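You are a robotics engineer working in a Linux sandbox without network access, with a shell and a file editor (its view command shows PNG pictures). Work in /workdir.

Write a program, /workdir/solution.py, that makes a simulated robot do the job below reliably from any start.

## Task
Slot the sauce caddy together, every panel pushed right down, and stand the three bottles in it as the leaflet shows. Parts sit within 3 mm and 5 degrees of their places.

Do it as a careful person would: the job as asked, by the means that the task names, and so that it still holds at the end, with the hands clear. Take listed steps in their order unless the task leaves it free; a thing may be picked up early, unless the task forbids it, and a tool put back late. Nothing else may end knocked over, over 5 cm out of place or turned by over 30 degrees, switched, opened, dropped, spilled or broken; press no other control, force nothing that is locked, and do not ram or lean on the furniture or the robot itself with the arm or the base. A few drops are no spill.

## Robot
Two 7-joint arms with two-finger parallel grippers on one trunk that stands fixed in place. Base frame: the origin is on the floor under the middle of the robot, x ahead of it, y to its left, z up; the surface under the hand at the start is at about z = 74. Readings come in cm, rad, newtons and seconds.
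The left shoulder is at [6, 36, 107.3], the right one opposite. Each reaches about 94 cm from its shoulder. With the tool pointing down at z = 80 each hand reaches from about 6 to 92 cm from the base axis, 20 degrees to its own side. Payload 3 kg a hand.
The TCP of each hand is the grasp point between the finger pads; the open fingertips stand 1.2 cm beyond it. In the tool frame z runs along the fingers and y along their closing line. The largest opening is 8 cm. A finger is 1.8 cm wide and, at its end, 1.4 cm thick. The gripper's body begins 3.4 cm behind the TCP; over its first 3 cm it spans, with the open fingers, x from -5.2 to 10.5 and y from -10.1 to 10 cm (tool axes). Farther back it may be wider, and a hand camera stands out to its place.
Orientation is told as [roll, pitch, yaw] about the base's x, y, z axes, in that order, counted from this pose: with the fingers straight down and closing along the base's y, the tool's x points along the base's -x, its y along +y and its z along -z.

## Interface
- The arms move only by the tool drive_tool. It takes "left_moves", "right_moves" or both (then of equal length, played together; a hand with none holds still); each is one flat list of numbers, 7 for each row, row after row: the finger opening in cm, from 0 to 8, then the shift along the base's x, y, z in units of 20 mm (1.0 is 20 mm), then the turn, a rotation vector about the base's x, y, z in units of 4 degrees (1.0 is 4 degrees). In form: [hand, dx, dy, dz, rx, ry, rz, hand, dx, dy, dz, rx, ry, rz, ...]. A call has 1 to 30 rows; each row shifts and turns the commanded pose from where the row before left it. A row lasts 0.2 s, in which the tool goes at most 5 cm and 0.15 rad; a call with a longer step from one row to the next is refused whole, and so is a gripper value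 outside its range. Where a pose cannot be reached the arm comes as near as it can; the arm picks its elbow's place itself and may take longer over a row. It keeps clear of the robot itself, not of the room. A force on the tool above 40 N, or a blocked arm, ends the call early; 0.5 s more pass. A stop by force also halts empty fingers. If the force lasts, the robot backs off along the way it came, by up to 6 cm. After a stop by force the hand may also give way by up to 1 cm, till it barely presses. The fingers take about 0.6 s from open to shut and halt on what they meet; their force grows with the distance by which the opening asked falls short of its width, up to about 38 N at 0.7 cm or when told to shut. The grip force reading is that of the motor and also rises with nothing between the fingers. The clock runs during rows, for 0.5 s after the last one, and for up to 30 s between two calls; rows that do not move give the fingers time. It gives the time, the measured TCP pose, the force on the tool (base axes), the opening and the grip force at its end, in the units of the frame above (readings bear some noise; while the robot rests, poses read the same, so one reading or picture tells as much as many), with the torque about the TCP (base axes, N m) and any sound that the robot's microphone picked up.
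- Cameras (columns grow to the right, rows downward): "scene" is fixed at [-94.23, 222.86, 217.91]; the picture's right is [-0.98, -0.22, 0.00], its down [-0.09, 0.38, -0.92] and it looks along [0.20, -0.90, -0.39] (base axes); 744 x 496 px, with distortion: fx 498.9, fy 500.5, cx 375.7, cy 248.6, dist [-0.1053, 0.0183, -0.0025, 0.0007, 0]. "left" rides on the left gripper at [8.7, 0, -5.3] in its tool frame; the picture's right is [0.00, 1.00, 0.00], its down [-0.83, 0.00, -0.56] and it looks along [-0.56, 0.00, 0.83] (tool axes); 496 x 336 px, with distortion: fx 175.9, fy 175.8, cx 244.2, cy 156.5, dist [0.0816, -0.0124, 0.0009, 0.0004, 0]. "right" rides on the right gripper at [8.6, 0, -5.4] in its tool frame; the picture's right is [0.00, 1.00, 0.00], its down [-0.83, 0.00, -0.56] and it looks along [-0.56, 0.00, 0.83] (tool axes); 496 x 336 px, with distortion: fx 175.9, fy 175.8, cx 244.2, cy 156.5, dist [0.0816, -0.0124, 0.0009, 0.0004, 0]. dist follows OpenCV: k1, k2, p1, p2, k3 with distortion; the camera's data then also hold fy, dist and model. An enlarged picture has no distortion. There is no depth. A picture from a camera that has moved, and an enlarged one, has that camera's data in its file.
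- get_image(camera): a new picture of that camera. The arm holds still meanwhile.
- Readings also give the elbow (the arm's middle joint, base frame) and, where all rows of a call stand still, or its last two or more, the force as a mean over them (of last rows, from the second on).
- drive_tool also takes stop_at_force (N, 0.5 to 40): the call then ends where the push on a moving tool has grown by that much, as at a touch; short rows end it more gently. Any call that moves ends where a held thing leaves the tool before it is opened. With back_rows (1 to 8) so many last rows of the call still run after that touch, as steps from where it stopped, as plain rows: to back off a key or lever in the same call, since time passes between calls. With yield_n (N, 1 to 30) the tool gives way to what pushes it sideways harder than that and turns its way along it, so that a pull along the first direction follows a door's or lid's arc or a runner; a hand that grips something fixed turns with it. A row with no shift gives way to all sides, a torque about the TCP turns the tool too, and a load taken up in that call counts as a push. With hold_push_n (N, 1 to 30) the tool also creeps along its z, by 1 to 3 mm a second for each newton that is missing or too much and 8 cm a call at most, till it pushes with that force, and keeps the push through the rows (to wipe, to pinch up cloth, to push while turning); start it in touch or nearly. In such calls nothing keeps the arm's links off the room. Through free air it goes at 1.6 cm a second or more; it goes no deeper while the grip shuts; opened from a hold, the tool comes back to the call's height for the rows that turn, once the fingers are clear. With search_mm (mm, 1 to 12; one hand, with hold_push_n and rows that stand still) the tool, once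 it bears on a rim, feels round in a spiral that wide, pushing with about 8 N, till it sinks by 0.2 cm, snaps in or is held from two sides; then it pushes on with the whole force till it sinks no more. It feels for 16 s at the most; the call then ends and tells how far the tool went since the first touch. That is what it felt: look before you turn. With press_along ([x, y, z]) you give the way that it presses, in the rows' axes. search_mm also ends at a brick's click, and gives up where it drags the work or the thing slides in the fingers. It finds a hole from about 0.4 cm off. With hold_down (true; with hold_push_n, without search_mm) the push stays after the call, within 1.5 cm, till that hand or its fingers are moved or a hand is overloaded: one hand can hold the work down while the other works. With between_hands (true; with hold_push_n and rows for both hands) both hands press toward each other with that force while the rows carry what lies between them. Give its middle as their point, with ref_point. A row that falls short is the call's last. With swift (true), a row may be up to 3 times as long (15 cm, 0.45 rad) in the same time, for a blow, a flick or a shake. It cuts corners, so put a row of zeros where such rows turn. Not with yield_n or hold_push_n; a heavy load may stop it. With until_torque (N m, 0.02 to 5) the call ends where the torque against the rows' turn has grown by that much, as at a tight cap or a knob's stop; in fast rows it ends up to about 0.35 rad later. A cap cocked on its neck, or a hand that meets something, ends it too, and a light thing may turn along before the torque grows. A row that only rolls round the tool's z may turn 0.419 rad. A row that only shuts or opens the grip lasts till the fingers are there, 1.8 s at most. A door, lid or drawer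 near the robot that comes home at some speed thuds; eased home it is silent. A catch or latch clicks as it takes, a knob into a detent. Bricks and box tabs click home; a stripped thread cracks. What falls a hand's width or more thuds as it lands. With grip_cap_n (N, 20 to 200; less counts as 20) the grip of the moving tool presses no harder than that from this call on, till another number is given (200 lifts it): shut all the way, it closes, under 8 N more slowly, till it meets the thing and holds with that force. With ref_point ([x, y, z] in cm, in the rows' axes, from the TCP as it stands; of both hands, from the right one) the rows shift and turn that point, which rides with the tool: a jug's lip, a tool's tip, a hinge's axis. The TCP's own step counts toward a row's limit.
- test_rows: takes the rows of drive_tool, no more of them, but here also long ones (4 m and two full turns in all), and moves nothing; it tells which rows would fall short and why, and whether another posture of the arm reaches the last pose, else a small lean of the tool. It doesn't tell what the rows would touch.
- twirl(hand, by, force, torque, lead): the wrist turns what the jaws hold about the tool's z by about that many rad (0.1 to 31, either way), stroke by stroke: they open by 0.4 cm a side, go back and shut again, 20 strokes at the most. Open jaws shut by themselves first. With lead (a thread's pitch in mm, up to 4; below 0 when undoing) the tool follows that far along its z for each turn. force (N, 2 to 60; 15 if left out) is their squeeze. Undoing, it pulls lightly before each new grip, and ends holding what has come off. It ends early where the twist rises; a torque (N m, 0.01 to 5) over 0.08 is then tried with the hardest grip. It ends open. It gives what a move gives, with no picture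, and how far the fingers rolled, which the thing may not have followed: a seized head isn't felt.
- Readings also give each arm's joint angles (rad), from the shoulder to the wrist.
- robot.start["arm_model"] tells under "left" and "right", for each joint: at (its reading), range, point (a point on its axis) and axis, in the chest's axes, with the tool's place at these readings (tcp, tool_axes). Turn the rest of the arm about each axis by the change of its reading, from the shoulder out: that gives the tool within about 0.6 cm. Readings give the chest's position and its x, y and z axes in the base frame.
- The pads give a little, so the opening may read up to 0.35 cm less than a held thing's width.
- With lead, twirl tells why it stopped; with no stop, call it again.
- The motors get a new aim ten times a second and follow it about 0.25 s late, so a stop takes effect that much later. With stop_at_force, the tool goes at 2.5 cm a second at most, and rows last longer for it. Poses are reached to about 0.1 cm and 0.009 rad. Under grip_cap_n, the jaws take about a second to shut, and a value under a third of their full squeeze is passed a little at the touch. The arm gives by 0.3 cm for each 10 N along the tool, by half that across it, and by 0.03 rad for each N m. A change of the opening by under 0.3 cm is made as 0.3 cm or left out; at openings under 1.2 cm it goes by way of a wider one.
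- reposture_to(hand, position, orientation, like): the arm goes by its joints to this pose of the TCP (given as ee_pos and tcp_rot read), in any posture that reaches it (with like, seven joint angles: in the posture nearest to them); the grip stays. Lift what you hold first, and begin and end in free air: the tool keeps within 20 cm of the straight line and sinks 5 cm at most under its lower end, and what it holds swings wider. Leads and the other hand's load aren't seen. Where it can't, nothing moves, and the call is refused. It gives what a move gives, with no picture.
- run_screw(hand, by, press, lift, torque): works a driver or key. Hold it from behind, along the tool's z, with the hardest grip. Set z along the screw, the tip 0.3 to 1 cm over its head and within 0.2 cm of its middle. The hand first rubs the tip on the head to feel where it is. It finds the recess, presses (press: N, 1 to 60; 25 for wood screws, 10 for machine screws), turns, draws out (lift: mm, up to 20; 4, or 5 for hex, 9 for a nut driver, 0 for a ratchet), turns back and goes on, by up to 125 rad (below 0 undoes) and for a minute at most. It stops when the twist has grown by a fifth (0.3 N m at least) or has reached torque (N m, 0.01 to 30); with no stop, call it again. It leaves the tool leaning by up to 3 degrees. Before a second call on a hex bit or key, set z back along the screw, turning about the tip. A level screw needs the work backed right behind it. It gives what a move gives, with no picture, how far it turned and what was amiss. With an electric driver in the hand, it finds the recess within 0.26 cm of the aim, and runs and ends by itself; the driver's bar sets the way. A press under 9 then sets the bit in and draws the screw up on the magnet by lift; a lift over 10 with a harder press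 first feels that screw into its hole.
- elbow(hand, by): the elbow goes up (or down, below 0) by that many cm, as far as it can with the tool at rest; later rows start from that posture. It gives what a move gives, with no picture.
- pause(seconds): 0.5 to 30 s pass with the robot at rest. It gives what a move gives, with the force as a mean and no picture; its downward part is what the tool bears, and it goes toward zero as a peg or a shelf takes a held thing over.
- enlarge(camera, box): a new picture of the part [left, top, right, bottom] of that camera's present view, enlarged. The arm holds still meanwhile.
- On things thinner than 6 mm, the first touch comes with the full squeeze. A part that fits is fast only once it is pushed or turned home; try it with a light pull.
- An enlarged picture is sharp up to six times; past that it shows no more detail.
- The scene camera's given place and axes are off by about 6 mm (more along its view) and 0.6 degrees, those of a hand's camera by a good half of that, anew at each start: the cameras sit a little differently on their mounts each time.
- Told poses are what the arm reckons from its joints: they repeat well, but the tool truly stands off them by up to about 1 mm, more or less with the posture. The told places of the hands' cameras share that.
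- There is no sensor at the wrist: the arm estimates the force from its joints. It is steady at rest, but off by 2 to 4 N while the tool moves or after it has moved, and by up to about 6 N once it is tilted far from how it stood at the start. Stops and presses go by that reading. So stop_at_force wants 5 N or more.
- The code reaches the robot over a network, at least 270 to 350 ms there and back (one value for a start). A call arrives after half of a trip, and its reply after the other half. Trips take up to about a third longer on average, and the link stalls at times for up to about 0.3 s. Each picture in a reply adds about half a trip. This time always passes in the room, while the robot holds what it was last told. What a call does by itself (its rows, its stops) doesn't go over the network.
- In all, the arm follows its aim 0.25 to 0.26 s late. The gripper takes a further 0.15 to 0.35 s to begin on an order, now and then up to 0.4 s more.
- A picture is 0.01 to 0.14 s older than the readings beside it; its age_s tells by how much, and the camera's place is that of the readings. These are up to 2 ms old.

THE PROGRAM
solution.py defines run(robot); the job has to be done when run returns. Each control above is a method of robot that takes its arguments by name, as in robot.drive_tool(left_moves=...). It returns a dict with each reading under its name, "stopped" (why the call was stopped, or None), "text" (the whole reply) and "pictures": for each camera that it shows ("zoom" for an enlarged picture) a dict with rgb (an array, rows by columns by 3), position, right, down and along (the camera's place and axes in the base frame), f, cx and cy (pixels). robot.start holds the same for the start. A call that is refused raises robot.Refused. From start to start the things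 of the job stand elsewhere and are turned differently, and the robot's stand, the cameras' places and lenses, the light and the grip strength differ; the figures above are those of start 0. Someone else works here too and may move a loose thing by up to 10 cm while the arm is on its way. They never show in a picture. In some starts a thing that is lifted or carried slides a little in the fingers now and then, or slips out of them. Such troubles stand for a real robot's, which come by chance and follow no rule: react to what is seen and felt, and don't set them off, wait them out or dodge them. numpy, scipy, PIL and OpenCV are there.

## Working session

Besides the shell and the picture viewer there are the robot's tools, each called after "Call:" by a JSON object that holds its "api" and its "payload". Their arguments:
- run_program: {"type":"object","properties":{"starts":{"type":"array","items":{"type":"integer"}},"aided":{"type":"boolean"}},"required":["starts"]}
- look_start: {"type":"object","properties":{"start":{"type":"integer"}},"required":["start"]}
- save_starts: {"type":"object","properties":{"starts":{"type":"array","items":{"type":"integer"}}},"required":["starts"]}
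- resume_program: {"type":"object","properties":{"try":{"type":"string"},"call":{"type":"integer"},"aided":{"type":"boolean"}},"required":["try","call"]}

Start 0 reads:
clock: 0.0
left_ee_pos: [49.4, 33.02, 108.91]
left_tcp_rot: [0.0, 0.002, 0.0]
left_wrist_force: [0.0, 0.0, 0.0]
left_torque: [0.0, 0.0, 0.0]
left_grip_width: 8.02
left_gripper_force: 0.1
left_joint angles: [-0.017, -0.356, 0.08, 2.398, 0.031, 1.1, 0.042]
left_elbow: [2.71, 35.29, 139.8]
right_ee_pos: [66.04, -15.19, 107.3]
right_tcp_rot: [0.0, 0.0, 0.0]
right_wrist_force: [0.0, 0.0, 0.0]
right_torque: [0.0, 0.0, 0.0]
right_grip_width: 8.02
right_gripper_force: 0.1
right_joint angles: [0.272, 0.265, 0.07, 1.714, -0.019, 1.164, 0.347]
right_elbow: [21.5, -31.1, 135.59]
chest position: [-0.0, 0.0, 107.3]
chest axes: [[1.0, -0.0004, 0.0], [0.0004, 1.0, 0.0], [0.0, 0.0, 1.0]]
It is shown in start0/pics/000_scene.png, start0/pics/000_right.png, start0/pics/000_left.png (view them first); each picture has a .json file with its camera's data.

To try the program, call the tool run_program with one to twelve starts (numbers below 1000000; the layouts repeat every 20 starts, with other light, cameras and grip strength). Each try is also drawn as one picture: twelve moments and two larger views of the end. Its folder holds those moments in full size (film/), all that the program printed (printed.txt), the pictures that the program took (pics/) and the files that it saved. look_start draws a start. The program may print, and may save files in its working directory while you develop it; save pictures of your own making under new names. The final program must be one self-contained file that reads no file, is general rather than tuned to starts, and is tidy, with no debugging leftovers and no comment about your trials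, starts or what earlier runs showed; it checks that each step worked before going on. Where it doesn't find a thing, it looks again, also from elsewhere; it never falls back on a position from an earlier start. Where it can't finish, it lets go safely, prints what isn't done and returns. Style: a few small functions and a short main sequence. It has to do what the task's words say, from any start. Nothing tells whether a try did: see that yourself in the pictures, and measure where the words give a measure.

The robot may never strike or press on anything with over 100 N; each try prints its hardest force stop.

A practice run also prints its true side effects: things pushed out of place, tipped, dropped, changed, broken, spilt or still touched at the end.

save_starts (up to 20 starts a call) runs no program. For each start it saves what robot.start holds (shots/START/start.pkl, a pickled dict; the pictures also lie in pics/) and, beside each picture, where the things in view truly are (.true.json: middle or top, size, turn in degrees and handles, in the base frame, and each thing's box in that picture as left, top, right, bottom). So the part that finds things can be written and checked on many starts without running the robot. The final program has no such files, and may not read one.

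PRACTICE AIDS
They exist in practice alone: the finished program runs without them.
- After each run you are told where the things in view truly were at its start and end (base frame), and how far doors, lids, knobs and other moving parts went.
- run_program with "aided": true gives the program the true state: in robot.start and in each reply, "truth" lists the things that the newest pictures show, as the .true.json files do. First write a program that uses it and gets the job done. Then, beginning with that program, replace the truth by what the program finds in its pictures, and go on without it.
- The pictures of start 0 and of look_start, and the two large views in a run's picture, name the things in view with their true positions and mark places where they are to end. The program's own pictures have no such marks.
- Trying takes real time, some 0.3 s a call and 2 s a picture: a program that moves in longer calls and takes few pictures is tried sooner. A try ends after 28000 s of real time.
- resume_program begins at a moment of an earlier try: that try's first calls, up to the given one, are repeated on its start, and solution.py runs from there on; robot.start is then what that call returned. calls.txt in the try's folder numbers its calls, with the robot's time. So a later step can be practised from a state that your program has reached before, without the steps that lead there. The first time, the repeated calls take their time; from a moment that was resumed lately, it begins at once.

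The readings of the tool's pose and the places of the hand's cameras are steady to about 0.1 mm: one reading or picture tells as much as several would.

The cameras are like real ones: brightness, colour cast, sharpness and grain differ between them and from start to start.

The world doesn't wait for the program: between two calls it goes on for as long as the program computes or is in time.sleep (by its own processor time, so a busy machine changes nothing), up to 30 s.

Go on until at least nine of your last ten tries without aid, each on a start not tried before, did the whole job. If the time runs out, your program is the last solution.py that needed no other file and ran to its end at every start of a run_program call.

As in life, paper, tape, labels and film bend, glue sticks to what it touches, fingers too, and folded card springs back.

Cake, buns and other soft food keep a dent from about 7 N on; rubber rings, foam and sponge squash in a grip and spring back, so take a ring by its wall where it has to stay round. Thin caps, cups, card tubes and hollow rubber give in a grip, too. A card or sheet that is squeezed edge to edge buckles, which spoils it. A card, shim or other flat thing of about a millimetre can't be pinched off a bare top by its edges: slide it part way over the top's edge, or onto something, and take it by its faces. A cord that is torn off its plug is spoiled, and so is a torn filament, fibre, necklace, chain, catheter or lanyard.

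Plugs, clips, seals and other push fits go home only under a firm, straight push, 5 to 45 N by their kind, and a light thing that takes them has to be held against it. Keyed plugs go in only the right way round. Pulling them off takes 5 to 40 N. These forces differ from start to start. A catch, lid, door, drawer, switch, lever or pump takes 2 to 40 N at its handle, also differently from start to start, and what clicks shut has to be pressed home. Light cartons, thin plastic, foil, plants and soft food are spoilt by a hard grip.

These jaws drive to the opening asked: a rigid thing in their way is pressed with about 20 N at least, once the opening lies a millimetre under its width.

```bash
cd /workdir; ls -laR . | head -60; cat start0/pics/*.json; nproc; free -g; python3 -c "import numpy, scipy, cv2, PIL; print(numpy.__version__, scipy.__version__, cv2.__version__, PIL.__version__)"; pip list 2>/dev/null
```

```text
.:
total 16
drwxr-xr-x  4 agent agent 4096 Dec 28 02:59 .
drwxr-xr-x 22 root  root  4096 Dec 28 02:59 ..
drwxr-xr-x  2 agent agent 4096 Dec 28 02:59 pics
drwxr-xr-x  3 agent agent 4096 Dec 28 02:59 start0

./pics:
total 8
drwxr-xr-x 2 agent agent 4096 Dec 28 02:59 .
drwxr-xr-x 4 agent agent 4096 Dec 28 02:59 ..

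./start0:
total 12
drwxr-xr-x 3 agent agent 4096 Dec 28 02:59 .
drwxr-xr-x 4 agent agent 4096 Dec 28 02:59 ..
drwxr-xr-x 2 agent agent 4096 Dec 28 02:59 pics

./start0/pics:
total 1032
drwxr-xr-x 2 agent agent   4096 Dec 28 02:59 .
drwxr-xr-x 3 agent agent   4096 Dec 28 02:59 ..
-rw-r--r-- 1 agent agent    269 Jan  1  1970 000_left.json
-rw-r--r-- 1 agent agent 280341 Jan  1  1970 000_left.png
-rw-r--r-- 1 agent agent    273 Jan  1  1970 000_right.json
-rw-r--r-- 1 agent agent 229878 Jan  1  1970 000_right.png
-rw-r--r-- 1 agent agent    278 Jan  1  1970 000_scene.json
-rw-r--r-- 1 agent agent 516190 Jan  1  1970 000_scene.png
{"position": [40.84, 33.11, 114.26], "right": [0.0001, 1.0, -0.0003], "down": [0.8276, 0.0, 0.5613], "along": [0.5613, -0.0003, -0.8276], "f": 175.9, "cx": 244.2, "cy": 156.5, "fy": 175.8, "dist": [0.0816, -0.0124, 0.0009, 0.0004, 0], "model": "radial", "age_s": 0.132}{"position": [57.32, -15.17, 112.64], "right": [0.0006, 1.0, 0.0002], "down": [0.8272, -0.0006, 0.5619], "along": [0.5619, -0.0001, -0.8272], "f": 175.9, "cx": 244.2, "cy": 156.5, "fy": 175.8, "dist": [0.0816, -0.0124, 0.0009, 0.0004, 0], "model": "radial", "age_s": 0.121}{"position": [-94.23, 222.86, 217.91], "right": [-0.9753, -0.2208, 0.0], "down": [-0.0866, 0.3827, -0.9198], "along": [0.2031, -0.8971, -0.3924], "f": 498.9, "cx": 375.7, "cy": 248.6, "fy": 500.5, "dist": [-0.1053, 0.0183, -0.0025, 0.0007, 0], "model": "radial", "age_s": 0.124}2
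               total        used        free      shared  buff/cache   available
Mem:               3           0           3           0           0           3
Swap:              0           0           0
2.3.5 1.16.1 4.12.0 12.3.0
```

View /workdir/start0/pics/000_scene.png

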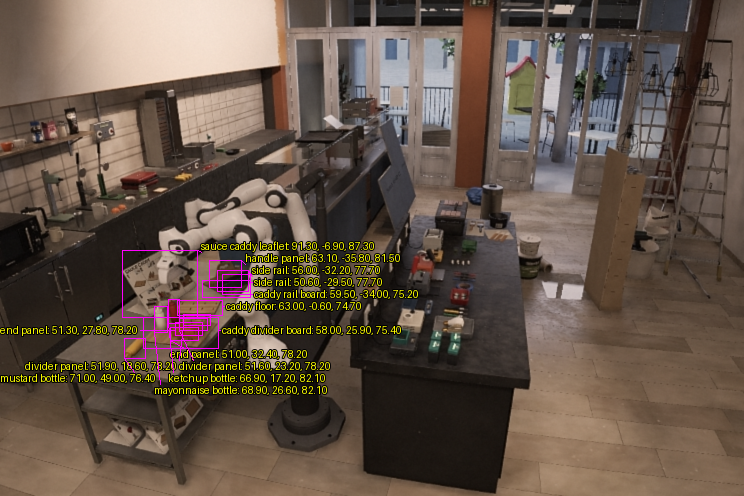

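View /workdir/start0/pics/000_right.png

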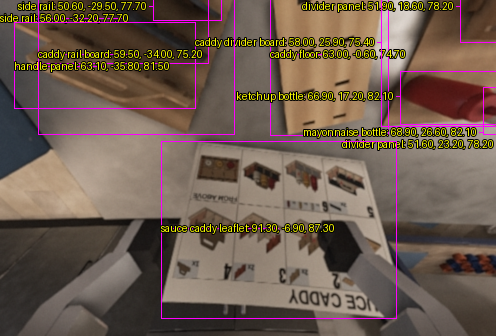

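View /workdir/start0/pics/000_left.png

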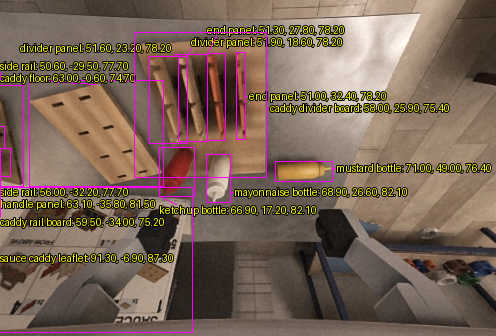

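Call:
{"api": "save_starts", "payload": {"starts": [0,1,2,3,4,5,6,7,8,9,10,11,12,13,14,15,16,17,18,19]}}

```text
shots/0: start.pkl, pics/000_scene.true.json, pics/000_right.true.json, pics/000_left.true.json
shots/1: start.pkl, pics/000_scene.true.json, pics/000_right.true.json, pics/000_left.true.json
shots/2: start.pkl, pics/000_scene.true.json, pics/000_right.true.json, pics/000_left.true.json
shots/3: start.pkl, pics/000_scene.true.json, pics/000_right.true.json, pics/000_left.true.json
shots/4: start.pkl, pics/000_scene.true.json, pics/000_right.true.json, pics/000_left.true.json
shots/5: start.pkl, pics/000_scene.true.json, pics/000_right.true.json, pics/000_left.true.json
shots/6: start.pkl, pics/000_scene.true.json, pics/000_right.true.json, pics/000_left.true.json
shots/7: start.pkl, pics/000_scene.true.json, pics/000_right.true.json, pics/000_left.true.json
shots/8: start.pkl, pics/000_scene.true.json, pics/000_right.true.json, pics/000_left.true.json
shots/9: start.pkl, pics/000_scene.true.json, pics/000_right.true.json, pics/000_left.true.json
shots/10: start.pkl, pics/000_scene.true.json, pics/000_right.true.json, pics/000_left.true.json
shots/11: start.pkl, pics/000_scene.true.json, pics/000_right.true.json, pics/000_left.true.json
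shots/12: start.pkl, pics/000_scene.true.json, pics/000_right.true.json, pics/000_left.true.json
shots/13: start.pkl, pics/000_scene.true.json, pics/000_right.true.json, pics/000_left.true.json
shots/14: start.pkl, pics/000_scene.true.json, pics/000_right.true.json, pics/000_left.true.json
shots/15: start.pkl, pics/000_scene.true.json, pics/000_right.true.json, pics/000_left.true.json
shots/16: start.pkl, pics/000_scene.true.json, pics/000_right.true.json, pics/000_left.true.json
shots/17: start.pkl, pics/000_scene.true.json, pics/000_right.true.json, pics/000_left.true.json
shots/18: start.pkl, pics/000_scene.true.json, pics/000_right.true.json, pics/000_left.true.json
shots/19: start.pkl, pics/000_scene.true.json, pics/000_right.true.json, pics/000_left.true.json
```

Call:
{"api": "look_start", "payload": {"start": 1}}

```text
clock: 0.0
left_ee_pos: [62.6, 29.66, 104.5]
left_tcp_rot: [0.0, 0.0, -0.002]
left_wrist_force: [0.0, 0.0, 0.0]
left_torque: [0.0, 0.0, 0.0]
left_grip_width: 8.0
left_gripper_force: 0.0
left_joint angles: [0.07, 0.089, 0.042, 2.026, -0.003, 1.026, 0.113]
left_elbow: [16.99, 34.89, 138.02]
right_ee_pos: [57.33, -25.1, 101.63]
right_tcp_rot: [0.0, 0.0, -0.002]
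right_wrist_force: [0.0, 0.0, 0.0]
right_torque: [0.0, 0.0, 0.0]
right_grip_width: 8.0
right_gripper_force: 0.1
right_joint angles: [0.101, -0.005, 0.108, 2.224, 0.0, 0.923, 0.209]
right_elbow: [13.89, -34.3, 138.91]
chest position: [0.0, 0.0, 107.32]
chest axes: [[1.0, -0.0004, 0.0], [0.0004, 1.0, 0.0], [0.0, 0.0, 1.0]]
pictures: runs/002_start1/pics/000_scene.png, runs/002_start1/pics/000_right.png, runs/002_start1/pics/000_left.png
```

```bash
cd /workdir; ls -R shots/0; python3 -c "
import json,pickle
for c in ['scene','left']:
    print(c); 
    d=json.load(open(f'shots/0/pics/000_{c}.true.json'))
    print(json.dumps(d)[:6000])
s=pickle.load(open('shots/0/start.pkl','rb'))
for k,v in s.items():
    if k!='pictures': print(k, repr(v)[:3000])
for k,v in s['pictures'].items(): print(k,{a:(b if a!='rgb' else b.shape) for a,b in v.items()})
"
```

```text
shots/0:
pics
start.pkl

shots/0/pics:
000_left.json
000_left.png
000_left.true.json
000_right.json
000_right.png
000_right.true.json
000_scene.json
000_scene.png
000_scene.true.json
scene
{"time_s": 0.0, "things": [{"name": "caddy floor", "centre": [63.0, -0.6, 74.7], "size": [24.0, 15.6, 1.4], "yaw": 14.0, "tilt": 0, "foot_top_z": [74.0, 75.4], "box": [177, 300, 222, 315]}, {"name": "end panel", "centre": [51.0, 32.4, 78.2], "size": [0.6, 15.0, 6.7], "yaw": -86.0, "tilt": 0, "foot_top_z": [74.9, 81.6], "box": [170, 327, 198, 340]}, {"name": "divider panel", "centre": [51.6, 23.2, 78.2], "size": [0.6, 15.0, 6.7], "yaw": -86.0, "tilt": 0, "foot_top_z": [74.9, 81.6], "box": [179, 318, 207, 330]}, {"name": "divider panel", "centre": [51.9, 18.6, 78.2], "size": [0.6, 15.0, 6.7], "yaw": -86.0, "tilt": 0, "foot_top_z": [74.9, 81.6], "box": [183, 314, 210, 325]}, {"name": "end panel", "centre": [51.3, 27.8, 78.2], "size": [0.6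, 15.0, 6.7], "yaw": -86.0, "tilt": 0, "foot_top_z": [74.9, 81.6], "box": [175, 322, 202, 335]}, {"name": "side rail", "centre": [50.6, -29.5, 77.7], "size": [23.2, 0.6, 5.6], "yaw": -117.0, "tilt": 0, "foot_top_z": [74.9, 80.5], "box": [222, 274, 250, 294]}, {"name": "side rail", "centre": [56.0, -32.2, 77.7], "size": [23.2, 0.6, 5.6], "yaw": -117.0, "tilt": 0, "foot_top_z": [74.9, 80.5], "box": [217, 270, 248, 291]}, {"name": "handle panel", "centre": [63.1, -35.8, 81.5], "size": [23.2, 0.6, 13.2], "yaw": -117.0, "tilt": 0, "foot_top_z": [74.9, 88.1], "box": [209, 260, 241, 287]}, {"name": "ketchup bottle", "centre": [66.9, 17.2, 82.1], "size": [4.8, 4.8, 14.5], "yaw": 51.0, "tilt": 0, "foot_top_z": [74.9, 89.4], "box": [168, 299, 179, 323]}, {"name": "mustard bottle", "centre": [71.0, 49.0, 76.4], "size": [4.8, 4.8, 14.5], "yaw": 5.0, "tilt": 90, "foot_top_z": [73.1, 79.6], "box": [124, 338, 145, 358]}, {"name": "mayonnaise bottle", "centre": [68.9, 26.6, 82.1], "size": [4.8, 4.8, 14.5], "yaw": -86.0, "tilt": 0, "foot_top_z": [74.9, 89.4], "box": [154, 306, 167, 332]}, {"name": "sauce caddy leaflet", "centre": [91.3, -6.9, 87.3], "size": [42.0, 19.3, 26.5], "yaw": -97.0, "tilt": 0, "foot_top_z": [74.0, 100.5], "box": [122, 250, 197, 317]}, {"name": "caddy divider board", "centre": [58.0, 25.9, 75.4], "size": [24.0, 32.0, 2.9], "yaw": -86.0, "tilt": 0, "foot_top_z": [74.0, 76.9], "box": [143, 317, 218, 348]}, {"name": "caddy rail board", "centre": [59.5, -34.0, 75.2], "size": [25.0, 26.0, 2.5], "yaw": -117.0, "tilt": 0, "foot_top_z": [74.0, 76.5], "box": [202, 280, 250, 297]}]}
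left
{"time_s": 0.0, "things": [{"name": "caddy floor", "centre": [63.0, -0.6, 74.7], "size": [24.0, 15.6, 1.4], "yaw": 14.0, "tilt": 0, "foot_top_z": [74.0, 75.4], "box": [29, 80, 163, 186]}, {"name": "end panel", "centre": [51.0, 32.4, 78.2], "size": [0.6, 15.0, 6.7], "yaw": -86.0, "tilt": 0, "foot_top_z": [74.9, 81.6], "box": [236, 52, 245, 139]}, {"name": "divider panel", "centre": [51.6, 23.2, 78.2], "size": [0.6, 15.0, 6.7], "yaw": -86.0, "tilt": 0, "foot_top_z": [74.9, 81.6], "box": [178, 54, 207, 141]}, {"name": "divider panel", "centre": [51.9, 18.6, 78.2], "size": [0.6, 15.0, 6.7], "yaw": -86.0, "tilt": 0, "foot_top_z": [74.9, 81.6], "box": [149, 56, 187, 143]}, {"name": "end panel", "centre": [51.3, 27.8, 78.2], "size": [0.6, 15.0, 6.7], "yaw": -86.0, "tilt": 0, "foot_top_z": [74.9, 81.6], "box": [207, 53, 225, 140]}, {"name": "side rail", "centre": [50.6, -29.5, 77.7], "size": [23.2, 0.6, 5.6], "yaw": -117.0, "tilt": 0, "foot_top_z": [74.9, 80.5], "box": [-39, 102, -2, 124]}, {"name": "side rail", "centre": [56.0, -32.2, 77.7], "size": [23.2, 0.6, 5.6], "yaw": -117.0, "tilt": 0, "foot_top_z": [74.9, 80.5], "box": [-38, 126, 4, 148]}, {"name": "handle panel", "centre": [63.1, -35.8, 81.5], "size": [23.2, 0.6, 13.2], "yaw": -117.0, "tilt": 0, "foot_top_z": [74.9, 88.1], "box": [-38, 148, 10, 176]}, {"name": "ketchup bottle", "centre": [66.9, 17.2, 82.1], "size": [4.8, 4.8, 14.5], "yaw": 51.0, "tilt": 0, "foot_top_z": [74.9, 89.4], "box": [159, 147, 194, 196]}, {"name": "mustard bottle", "centre": [71.0, 49.0, 76.4], "size": [4.8, 4.8, 14.5], "yaw": 5.0, "tilt": 90, "foot_top_z": [73.1, 79.6], "box": [275, 161, 332, 181]}, {"name": "mayonnaise bottle", "centre": [68.9, 26.6, 82.1], "size": [4.8, 4.8, 14.5], "yaw": -86.0, "tilt": 0, "foot_top_z": [74.9, 89.4], "box":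 [206, 154, 230, 202]}, {"name": "sauce caddy leaflet", "centre": [91.3, -6.9, 87.3], "size": [42.0, 19.3, 26.5], "yaw": -97.0, "tilt": 0, "foot_top_z": [74.0, 100.5], "box": [-42, 187, 192, 332]}, {"name": "caddy divider board", "centre": [58.0, 25.9, 75.4], "size": [24.0, 32.0, 2.9], "yaw": -86.0, "tilt": 0, "foot_top_z": [74.0, 76.9], "box": [134, 32, 266, 177]}, {"name": "caddy rail board", "centre": [59.5, -34.0, 75.2], "size": [25.0, 26.0, 2.5], "yaw": -117.0, "tilt": 0, "foot_top_z": [74.0, 76.5], "box": [-39, 85, 23, 186]}]}
stopped None
text 'clock: 0.0\nleft_ee_pos: [49.4, 33.02, 108.91]\nleft_tcp_rot: [0.0, 0.002, 0.0]\nleft_wrist_force: [0.0, 0.0, 0.0]\nleft_torque: [0.0, 0.0, 0.0]\nleft_grip_width: 8.02\nleft_gripper_force: 0.1\nleft_joint angles: [-0.017, -0.356, 0.08, 2.398, 0.031, 1.1, 0.042]\nleft_elbow: [2.71, 35.29, 139.8]\nright_ee_pos: [66.04, -15.19, 107.3]\nright_tcp_rot: [0.0, 0.0, 0.0]\nright_wrist_force: [0.0, 0.0, 0.0]\nright_torque: [0.0, 0.0, 0.0]\nright_grip_width: 8.02\nright_gripper_force: 0.1\nright_joint angles: [0.272, 0.265, 0.07, 1.714, -0.019, 1.164, 0.347]\nright_elbow: [21.5, -31.1, 135.59]\nchest position: [-0.0, 0.0, 107.3]\nchest axes: [[1.0, -0.0004, 0.0], [0.0004, 1.0, 0.0], [0.0, 0.0, 1.0]]'
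clock 0.0
left_ee_pos [49.4, 33.02, 108.91]
left_tcp_rot [0.0, 0.002, 0.0]
left_wrist_force [0.0, 0.0, 0.0]
left_torque [0.0, 0.0, 0.0]
left_grip_width 8.02
left_gripper_force 0.1
left_joint angles [-0.017, -0.356, 0.08, 2.398, 0.031, 1.1, 0.042]
left_elbow [2.71, 35.29, 139.8]
right_ee_pos [66.04, -15.19, 107.3]
right_tcp_rot [0.0, 0.0, 0.0]
right_wrist_force [0.0, 0.0, 0.0]
right_torque [0.0, 0.0, 0.0]
right_grip_width 8.02
right_gripper_force 0.1
right_joint angles [0.272, 0.265, 0.07, 1.714, -0.019, 1.164, 0.347]
right_elbow [21.5, -31.1, 135.59]
chest position [-0.0, 0.0, 107.3]
chest axes [[1.0, -0.0004, 0.0], [0.0004, 1.0, 0.0], [0.0, 0.0, 1.0]]
arm_model {'left': {'at': [-0.01798, -0.35552, 0.07976, 2.39826, 0.03142, 1.09886, 0.04259], 'range': [[-2.86234, 2.86234], [-1.72788, 1.72788], [-2.86234, 2.86234], [0.10472, 3.03687], [-2.86234, 2.86234], [-0.57596, 3.12414], [-3.64774, 2.07694]], 'point': [[6.0, 36.0, 0.0], [6.0, 36.0, 0.0], [-5.0, 35.8, 29.62], [2.72, 35.28, 32.49], [40.62, 33.41, 22.34], [40.62, 33.41, 22.34], [49.4, 33.03, 11.63]], 'axis': [[0.0, 0.0, -1.0], [-0.0179, 0.9998, 0.0], [0.348, 0.0062, -0.9375], [0.0568, 0.998, 0.0277], [-0.8894, 0.038, 0.4555], [0.0426, 0.9991, -0.0002], [0.0009, 0.0001, 1.0]], 'slides': [False, False, False, False, False, False, False], 'tcp': [49.39, 33.03, 1.63], 'tool_axes': [[-1.0, 0.0, 0.0009], [0.0, 1.0, -0.0001], [-0.0009, -0.0001, -1.0]]}, 'right': {'at': [0.27175, 0.26512, 0.06946, 1.71391, -0.01955, 1.16344, 0.34697], 'range': [[-2.86234, 2.86234], [-1.72788, 1.72788], [-2.86234, 2.86234], [0.10472, 3.03687], [-2.86234, 2.86234], [-0.57596, 3.12414], [-3.64774, 2.07694]], 'point': [[6.0, -36.0, 0.0], [6.0, -36.0, 0.0], [13.98, -33.78, 30.5], [21.47, -31.09, 28.34], [57.76, -18.15, 20.69], [57.76, -18.15, 20.69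], [66.03, -15.16, 9.98]], 'axis': [[0.0, 0.0, 1.0], [-0.2685, 0.9633, 0.0], [0.2525, 0.0704, 0.965], [-0.3324, 0.943, 0.0182], [0.8634, 0.312, -0.3964], [-0.3398, 0.9405, 0.0002], [-0.0004, 0.0001, -1.0]], 'slides': [False, False, False, False, False, False, False], 'tcp': [66.03, -15.16, -0.02], 'tool_axes': [[-1.0, 0.0004, 0.0004], [0.0004, 1.0, 0.0001], [-0.0004, 0.0001, -1.0]]}}
scene {'position': array([-94.23, 222.86, 217.91]), 'right': array([-0.9753, -0.2208,  0.    ]), 'down': array([-0.0866,  0.3827, -0.9198]), 'along': array([ 0.2031, -0.8971, -0.3924]), 'f': 498.9, 'cx': 375.7, 'cy': 248.6, 'fy': 500.5, 'dist': array([-0.1053,  0.0183, -0.0025,  0.0007,  0.    ]), 'model': 'radial', 'age_s': 0.124, 'rgb': (496, 744, 3)}
right {'position': array([ 57.32, -15.17, 112.64]), 'right': array([6.e-04, 1.e+00, 2.e-04]), 'down': array([ 8.272e-01, -6.000e-04,  5.619e-01]), 'along': array([ 5.619e-01, -1.000e-04, -8.272e-01]), 'f': 175.9, 'cx': 244.2, 'cy': 156.5, 'fy': 175.8, 'dist': array([ 0.0816, -0.0124,  0.0009,  0.0004,  0.    ]), 'model': 'radial', 'age_s': 0.121, 'rgb': (336, 496, 3)}
left {'position': array([ 40.84,  33.11, 114.26]), 'right': array([ 1.e-04,  1.e+00, -3.e-04]), 'down': array([0.8276, 0.    , 0.5613]), 'along': array([ 5.613e-01, -3.000e-04, -8.276e-01]), 'f': 175.9, 'cx': 244.2, 'cy': 156.5, 'fy': 175.8, 'dist': array([ 0.0816, -0.0124,  0.0009,  0.0004,  0.    ]), 'model': 'radial', 'age_s': 0.132, 'rgb': (336, 496, 3)}
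```

```bash
cd /workdir; mkdir -p dev; cat > dev/common.py <<'E'
import json,pickle,numpy as np,cv2
def truth(s):
    th={}
    out=[]
    for c in ['scene','left','right']:
        for t in json.load(open(f'/workdir/shots/{s}/pics/000_{c}.true.json'))['things']:
            k=(t['name'],tuple(t['centre']))
            if k not in th: th[k]=t; out.append(t)
    return out
def start(s): return pickle.load(open(f'/workdir/shots/{s}/start.pkl','rb'))
E
cd dev; python3 -c "
from common import *
for s in range(20):
    st=start(s)
    print('==',s,st['left_ee_pos'],st['right_ee_pos'],st['chest position'],st['pictures']['scene']['position'])
    for t in truth(s): print('  ',t['name'][:14].ljust(14),t['centre'],t['size'],t['yaw'],t['tilt'],t['foot_top_z'][0], {k:v for k,v in t.items() if k not in 'name centre size yaw tilt foot_top_z box'.split()} or '')
" > /tmp/o.txt; head -150 /tmp/o.txt
```

```text
== 0 [49.4, 33.02, 108.91] [66.04, -15.19, 107.3] [-0.0, 0.0, 107.3] [-94.23 222.86 217.91]
   caddy floor    [63.0, -0.6, 74.7] [24.0, 15.6, 1.4] 14.0 0 74.0 
   end panel      [51.0, 32.4, 78.2] [0.6, 15.0, 6.7] -86.0 0 74.9 
   divider panel  [51.6, 23.2, 78.2] [0.6, 15.0, 6.7] -86.0 0 74.9 
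   divider panel  [51.9, 18.6, 78.2] [0.6, 15.0, 6.7] -86.0 0 74.9 
   end panel      [51.3, 27.8, 78.2] [0.6, 15.0, 6.7] -86.0 0 74.9 
   side rail      [50.6, -29.5, 77.7] [23.2, 0.6, 5.6] -117.0 0 74.9 
   side rail      [56.0, -32.2, 77.7] [23.2, 0.6, 5.6] -117.0 0 74.9 
   handle panel   [63.1, -35.8, 81.5] [23.2, 0.6, 13.2] -117.0 0 74.9 
   ketchup bottle [66.9, 17.2, 82.1] [4.8, 4.8, 14.5] 51.0 0 74.9 
   mustard bottle [71.0, 49.0, 76.4] [4.8, 4.8, 14.5] 5.0 90 73.1 
   mayonnaise bot [68.9, 26.6, 82.1] [4.8, 4.8, 14.5] -86.0 0 74.9 
   sauce caddy le [91.3, -6.9, 87.3] [42.0, 19.3, 26.5] -97.0 0 74.0 
   caddy divider  [58.0, 25.9, 75.4] [24.0, 32.0, 2.9] -86.0 0 74.0 
   caddy rail boa [59.5, -34.0, 75.2] [25.0, 26.0, 2.5] -117.0 0 74.0 
== 1 [62.6, 29.66, 104.5] [57.33, -25.1, 101.63] [0.0, 0.0, 107.32] [-87.77 251.34 222.62]
   caddy floor    [57.8, -9.7, 74.7] [24.0, 15.6, 1.4] -92.0 0 74.0 
   end panel      [46.5, 26.4, 78.2] [0.6, 15.0, 6.7] -94.0 0 74.9 
   divider panel  [45.8, 17.2, 78.2] [0.6, 15.0, 6.7] -94.0 0 74.9 
   divider panel  [45.5, 12.7, 78.2] [0.6, 15.0, 6.7] -94.0 0 74.9 
   end panel      [46.2, 21.8, 78.2] [0.6, 15.0, 6.7] -94.0 0 74.9 
   side rail      [48.3, -40.6, 77.7] [23.2, 0.6, 5.6] -85.0 0 74.9 
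   side rail      [54.3, -40.1, 77.7] [23.2, 0.6, 5.6] -85.0 0 74.9 
   handle panel   [62.3, -39.4, 81.5] [23.2, 0.6, 13.2] -85.0 0 74.9 
   ketchup bottle [61.8, 8.2, 82.1] [4.8, 4.8, 14.5] 97.0 0 74.9 
   mustard bottle [59.7, 25.9, 82.1] [4.8, 4.8, 14.5] -82.0 0 74.9 
   mayonnaise bot [63.5, 18.3, 82.1] [4.8, 4.8, 14.5] -94.0 0 74.9 
   caddy rail boa [58.3, -39.8, 75.2] [25.0, 26.0, 2.5] -85.0 0 74.0 
   caddy divider  [52.5, 19.1, 75.4] [24.0, 32.0, 2.9] -94.0 0 74.0 
   sauce caddy le [88.5, -4.9, 87.3] [42.0, 19.3, 26.5] -101.0 0 74.0 
== 2 [39.74, 37.31, 103.06] [40.71, -5.09, 105.18] [0.01, 0.02, 107.3] [-110.01  347.04  206.44]
   caddy floor    [59.9, 9.0, 74.7] [24.0, 15.6, 1.4] -2.0 0 74.0 
   end panel      [46.6, 41.0, 78.2] [0.6, 15.0, 6.7] -89.0 0 74.9 
   divider panel  [46.8, 31.8, 78.2] [0.6, 15.0, 6.7] -89.0 0 74.9 
   divider panel  [47.0, 27.2, 78.2] [0.6, 15.0, 6.7] -89.0 0 74.9 
   end panel      [46.7, 36.4, 78.2] [0.6, 15.0, 6.7] -89.0 0 74.9 
   side rail      [47.5, -26.3, 77.7] [23.2, 0.6, 5.6] -94.0 0 74.9 
   side rail      [53.4, -26.7, 77.7] [23.2, 0.6, 5.6] -94.0 0 74.9 
   handle panel   [61.4, -27.3, 81.5] [23.2, 0.6, 13.2] -94.0 0 74.9 
   ketchup bottle [63.9, 24.1, 82.1] [4.8, 4.8, 14.5] -99.0 0 74.9 
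   mustard bottle [52.5, 56.3, 76.4] [4.8, 4.8, 14.5] -176.0 90 73.1 
   mayonnaise bot [64.3, 34.6, 82.1] [4.8, 4.8, 14.5] -89.0 0 74.9 
   caddy divider  [53.3, 34.3, 75.4] [24.0, 32.0, 2.9] -89.0 0 74.0 
   caddy rail boa [57.4, -27.0, 75.2] [25.0, 26.0, 2.5] -94.0 0 74.0 
== 3 [60.94, 29.52, 106.65] [59.29, -21.31, 98.41] [-0.02, 0.0, 107.31] [-138.22 -449.96  197.32]
   caddy floor    [65.6, -1.9, 74.7] [24.0, 15.6, 1.4] -90.0 0 74.0 
   end panel      [51.3, 33.7, 78.2] [0.6, 15.0, 6.7] -90.0 0 74.9 
   divider panel  [51.3, 24.5, 78.2] [0.6, 15.0, 6.7] -90.0 0 74.9 
   divider panel  [51.2, 19.9, 78.2] [0.6, 15.0, 6.7] -90.0 0 74.9 
   end panel      [51.3, 29.1, 78.2] [0.6, 15.0, 6.7] -90.0 0 74.9 
   side rail      [51.6, -31.2, 77.7] [23.2, 0.6, 5.6] -90.0 0 74.9 
   side rail      [57.6, -31.2, 77.7] [23.2, 0.6, 5.6] -90.0 0 74.9 
   handle panel   [65.6, -31.1, 81.5] [23.2, 0.6, 13.2] -90.0 0 74.9 
   ketchup bottle [68.7, 19.2, 82.1] [4.8, 4.8, 14.5] -90.0 0 74.9 
   mustard bottle [65.2, 48.4, 76.4] [4.8, 4.8, 14.5] 2.0 90 73.1 
   mayonnaise bot [68.8, 26.7, 82.1] [4.8, 4.8, 14.5] -90.0 0 74.9 
   caddy rail boa [61.6, -31.2, 75.2] [25.0, 26.0, 2.5] -90.0 0 74.0 
   caddy divider  [57.8, 26.8, 75.4] [24.0, 32.0, 2.9] -90.0 0 74.0 
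   sauce caddy le [90.0, -7.1, 87.3] [42.0, 19.3, 26.5] -87.0 0 74.0 
== 4 [56.49, 27.98, 101.7] [64.32, -14.0, 98.61] [0.0, 0.02, 107.29] [-182.07 -457.78  185.67]
   caddy floor    [54.2, -6.5, 74.7] [24.0, 15.6, 1.4] -91.0 0 74.0 
   end panel      [44.9, 30.8, 78.2] [0.6, 15.0, 6.7] -96.0 0 74.9 
   divider panel  [43.9, 21.6, 78.2] [0.6, 15.0, 6.7] -96.0 0 74.9 
   divider panel  [43.5, 17.1, 78.2] [0.6, 15.0, 6.7] -96.0 0 74.9 
   end panel      [44.4, 26.2, 78.2] [0.6, 15.0, 6.7] -96.0 0 74.9 
   side rail      [42.0, -36.5, 77.7] [23.2, 0.6, 5.6] -96.0 0 74.9 
   side rail      [48.0, -37.1, 77.7] [23.2, 0.6, 5.6] -96.0 0 74.9 
   handle panel   [55.9, -37.9, 81.5] [23.2, 0.6, 13.2] -96.0 0 74.9 
   ketchup bottle [64.2, 14.1, 82.1] [4.8, 4.8, 14.5] 85.0 0 74.9 
   mustard bottle [65.9, 31.3, 82.1] [4.8, 4.8, 14.5] 158.0 0 74.9 
   mayonnaise bot [65.2, 21.7, 82.1] [4.8, 4.8, 14.5] 27.0 0 74.9 
   sauce caddy le [84.2, -12.2, 87.3] [42.0, 19.3, 26.5] -93.0 0 74.0 
   caddy divider  [50.7, 23.2, 75.4] [24.0, 32.0, 2.9] -96.0 0 74.0 
   caddy rail boa [52.0, -37.5, 75.2] [25.0, 26.0, 2.5] -96.0 0 74.0 
== 5 [59.01, 36.44, 103.46] [55.95, -10.34, 106.88] [0.03, 0.02, 107.3] [ -44.61 -306.61  227.52]
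   caddy floor    [58.5, -1.3, 74.7] [24.0, 15.6, 1.4] -177.0 0 74.0 
   end panel      [52.2, 43.2, 78.2] [0.6, 15.0, 6.7] -92.0 0 74.9 
   divider panel  [51.9, 34.0, 78.2] [0.6, 15.0, 6.7] -92.0 0 74.9 
   divider panel  [51.8, 29.4, 78.2] [0.6, 15.0, 6.7] -92.0 0 74.9 
   end panel      [52.1, 38.6, 78.2] [0.6, 15.0, 6.7] -92.0 0 74.9 
   side rail      [56.7, -29.8, 77.7] [23.2, 0.6, 5.6] -89.0 0 74.9 
   side rail      [62.7, -29.7, 77.7] [23.2, 0.6, 5.6] -89.0 0 74.9 
   handle panel   [70.7, -29.6, 81.5] [23.2, 0.6, 13.2] -89.0 0 74.9 
   ketchup bottle [72.6, 26.7, 82.1] [4.8, 4.8, 14.5] -56.0 0 74.9 
   mustard bottle [64.7, 43.1, 82.1] [4.8, 4.8, 14.5] -159.0 0 74.9 
   mayonnaise bot [69.5, 35.8, 82.1] [4.8, 4.8, 14.5] -92.0 0 74.9 
   caddy divider  [58.5, 36.1, 75.4] [24.0, 32.0, 2.9] -92.0 0 74.0 
   caddy rail boa [66.7, -29.7, 75.2] [25.0, 26.0, 2.5] -89.0 0 74.0 
== 6 [49.49, 25.61, 98.82] [57.66, -19.43, 100.86] [0.01, 0.0, 107.3] [-58.24 223.06 153.37]
   caddy floor    [69.6, -5.3, 74.7] [24.0, 15.6, 1.4] -178.0 0 74.0 
   end panel      [57.4, 33.3, 78.2] [0.6, 15.0, 6.7] -97.0 0 74.9 
   divider panel  [56.3, 24.1, 78.2] [0.6, 15.0, 6.7] -97.0 0 74.9 
   divider panel  [55.8, 19.6, 78.2] [0.6, 15.0, 6.7] -97.0 0 74.9 
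   end panel      [56.8, 28.7, 78.2] [0.6, 15.0, 6.7] -97.0 0 74.9 
   side rail      [57.1, -29.4, 77.7] [23.2, 0.6, 5.6] -101.0 0 74.9 
   side rail      [63.0, -30.6, 77.7] [23.2, 0.6, 5.6] -101.0 0 74.9 
   handle panel   [70.9, -32.1, 81.5] [23.2, 0.6, 13.2] -101.0 0 74.9 
   ketchup bottle [70.7, 15.1, 82.1] [4.8, 4.8, 14.5] 54.0 0 74.9 
   mustard bottle [72.9, 34.7, 82.1] [4.8, 4.8, 14.5] 89.0 0 74.9 
   mayonnaise bot [74.0, 24.4, 82.1] [4.8, 4.8, 14.5] -97.0 0 74.9 
   caddy divider  [63.0, 25.7, 75.4] [24.0, 32.0, 2.9] -97.0 0 74.0 
   caddy rail boa [66.9, -31.3, 75.2] [25.0, 26.0, 2.5] -101.0 0 74.0 
   sauce caddy le [95.2, -13.8, 87.3] [42.0, 19.3, 26.5] -93.0 0 74.0 
== 7 [52.35, 28.69, 101.81] [65.03, -21.54, 98.06] [-0.02, 0.01, 107.3] [-194.74 -492.14  233.21]
   caddy floor    [64.4, -1.3, 74.7] [24.0, 15.6, 1.4] -116.0 0 74.0 
   end panel      [50.7, 35.3, 78.2] [0.6, 15.0, 6.7] -86.0 0 74.9 
   divider panel  [51.4, 26.1, 78.2] [0.6, 15.0, 6.7] -86.0 0 74.9 
   divider panel  [51.7, 21.5, 78.2] [0.6, 15.0, 6.7] -86.0 0 74.9 
   end panel      [51.0, 30.7, 78.2] [0.6, 15.0, 6.7] -86.0 0 74.9 
   side rail      [51.2, -31.9, 77.7] [23.2, 0.6, 5.6] -85.0 0 74.9 
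   side rail      [57.2, -31.4, 77.7] [23.2, 0.6, 5.6] -85.0 0 74.9 
   handle panel   [65.1, -30.7, 81.5] [23.2, 0.6, 13.2] -85.0 0 74.9 
   ketchup bottle [65.8, 19.1, 82.1] [4.8, 4.8, 14.5] -76.0 0 74.9 
   mustard bottle [67.4, 41.0, 82.1] [4.8, 4.8, 14.5] -22.0 0 74.9 
   mayonnaise bot [68.7, 29.6, 82.1] [4.8, 4.8, 14.5] -86.0 0 74.9 
   caddy rail boa [61.2, -31.0, 75.2] [25.0, 26.0, 2.5] -85.0 0 74.0 
   caddy divider  [57.7, 28.8, 75.4] [24.0, 32.0, 2.9] -86.0 0 74.0 
   sauce caddy le [93.0, -7.3, 87.3] [42.0, 19.3, 26.5] -85.0 0 74.0 
== 8 [42.9, 29.23, 99.87] [54.47, -11.04, 98.76] [0.02, 0.0, 107.29] [-29.97 124.24 229.61]
   caddy floor    [57.8, 2.8, 74.7] [24.0, 15.6, 1.4] -82.0 0 74.0 
   end panel      [47.8, 41.0, 78.2] [0.6, 15.0, 6.7] -88.0 0 74.9 
   divider panel  [48.0, 31.8, 78.2] [0.6, 15.0, 6.7] -88.0 0 74.9 
   divider panel  [48.1, 27.2, 78.2] [0.6, 15.0, 6.7] -88.0 0 74.9 
   end panel      [47.9, 36.4, 78.2] [0.6, 15.0, 6.7] -88.0 0 74.9 
   side rail      [49.1, -26.0, 77.7] [23.2, 0.6, 5.6] -93.0 0 74.9 
   side rail      [55.1, -26.3, 77.7] [23.2, 0.6, 5.6] -93.0 0 74.9 
   handle panel   [63.1, -26.7, 81.5] [23.2, 0.6, 13.2] -93.0 0 74.9 
   ketchup bottle [65.6, 27.1, 82.1] [4.8, 4.8, 14.5] -88.0 0 74.9 
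   mustard bottle [68.0, 45.3, 82.1] [4.8, 4.8, 14.5] -93.0 0 74.9 
   mayonnaise bot [65.4, 34.6, 82.1] [4.8, 4.8, 14.5] -88.0 0 74.9 
   caddy divider  [54.4, 34.3, 75.4] [24.0, 32.0, 2.9] -88.0 0 74.0 
   caddy rail boa [59.1, -26.5, 75.2] [25.0, 26.0, 2.5] -93.0 0 74.0 
   sauce caddy le [88.1, 3.1, 87.3] [42.0, 19.3, 26.5] -101.0 0 74.0 
== 9 [47.45, 37.47, 106.99] [48.0, -7.29, 101.2] [0.02, -0.0, 107.31] [-55.41 148.43 180.95]
   caddy floor    [58.0, 6.0, 74.7] [24.0, 15.6, 1.4] -90.0 0 74.0 
   end panel      [49.3, 40.0, 78.2] [0.6, 15.0, 6.7] -91.0 0 74.9 
   divider panel  [49.1, 30.8, 78.2] [0.6, 15.0, 6.7] -91.0 0 74.9 
   divider panel  [49.0, 26.2, 78.2] [0.6, 15.0, 6.7] -91.0 0 74.9 
   end panel      [49.2, 35.4, 78.2] [0.6, 15.0, 6.7] -91.0 0 74.9 
   side rail      [48.6, -20.5, 77.7] [23.2, 0.6, 5.6] -91.0 0 74.9 
   side rail      [54.6, -20.6, 77.7] [23.2, 0.6, 5.6] -91.0 0 74.9 
   handle panel   [62.6, -20.7, 81.5] [23.2, 0.6, 13.2] -91.0 0 74.9 
   ketchup bottle [65.2, 22.3, 82.1] [4.8, 4.8, 14.5] 8.0 0 74.9 
   mustard bottle [61.9, 43.1, 82.1] [4.8, 4.8, 14.5] -156.0 0 74.9 
   mayonnaise bot [66.7, 32.7, 82.1] [4.8, 4.8, 14.5] -91.0 0 74.9 
   caddy rail boa [58.6, -20.6, 75.2] [25.0, 26.0, 2.5] -91.0 0 74.0 
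   caddy divider  [55.7, 32.9, 75.4] [24.0, 32.0, 2.9] -91.0 0 74.0 
   sauce caddy le [86.1, 5.3, 87.3] [42.0, 19.3, 26.5] -90.0 0 74.0 
== 10 [42.05, 40.29, 107.39] [51.84, -10.38, 102.69] [-0.01, -0.01, 107.3] [-17.68 143.07 187.94]
   caddy floor    [63.4, 6.5, 74.7] [24.0, 15.6, 1.4] -92.0 0 74.0 
```

```bash
cd /workdir/dev; python3 -c "
from common import *
for g in range(2):
    rows=[]
    for s in range(g*10,g*10+10,2):
        r=[]
        for k in (s,s+1):
            st=start(k)
            r+= [st['pictures']['right']['rgb'],st['pictures']['left']['rgb']]
        rows.append(np.hstack(r))
    cv2.imwrite(f'/tmp/m{g}.png',np.vstack(rows)[:,:,::-1])
"
```

```text
(no output)
```

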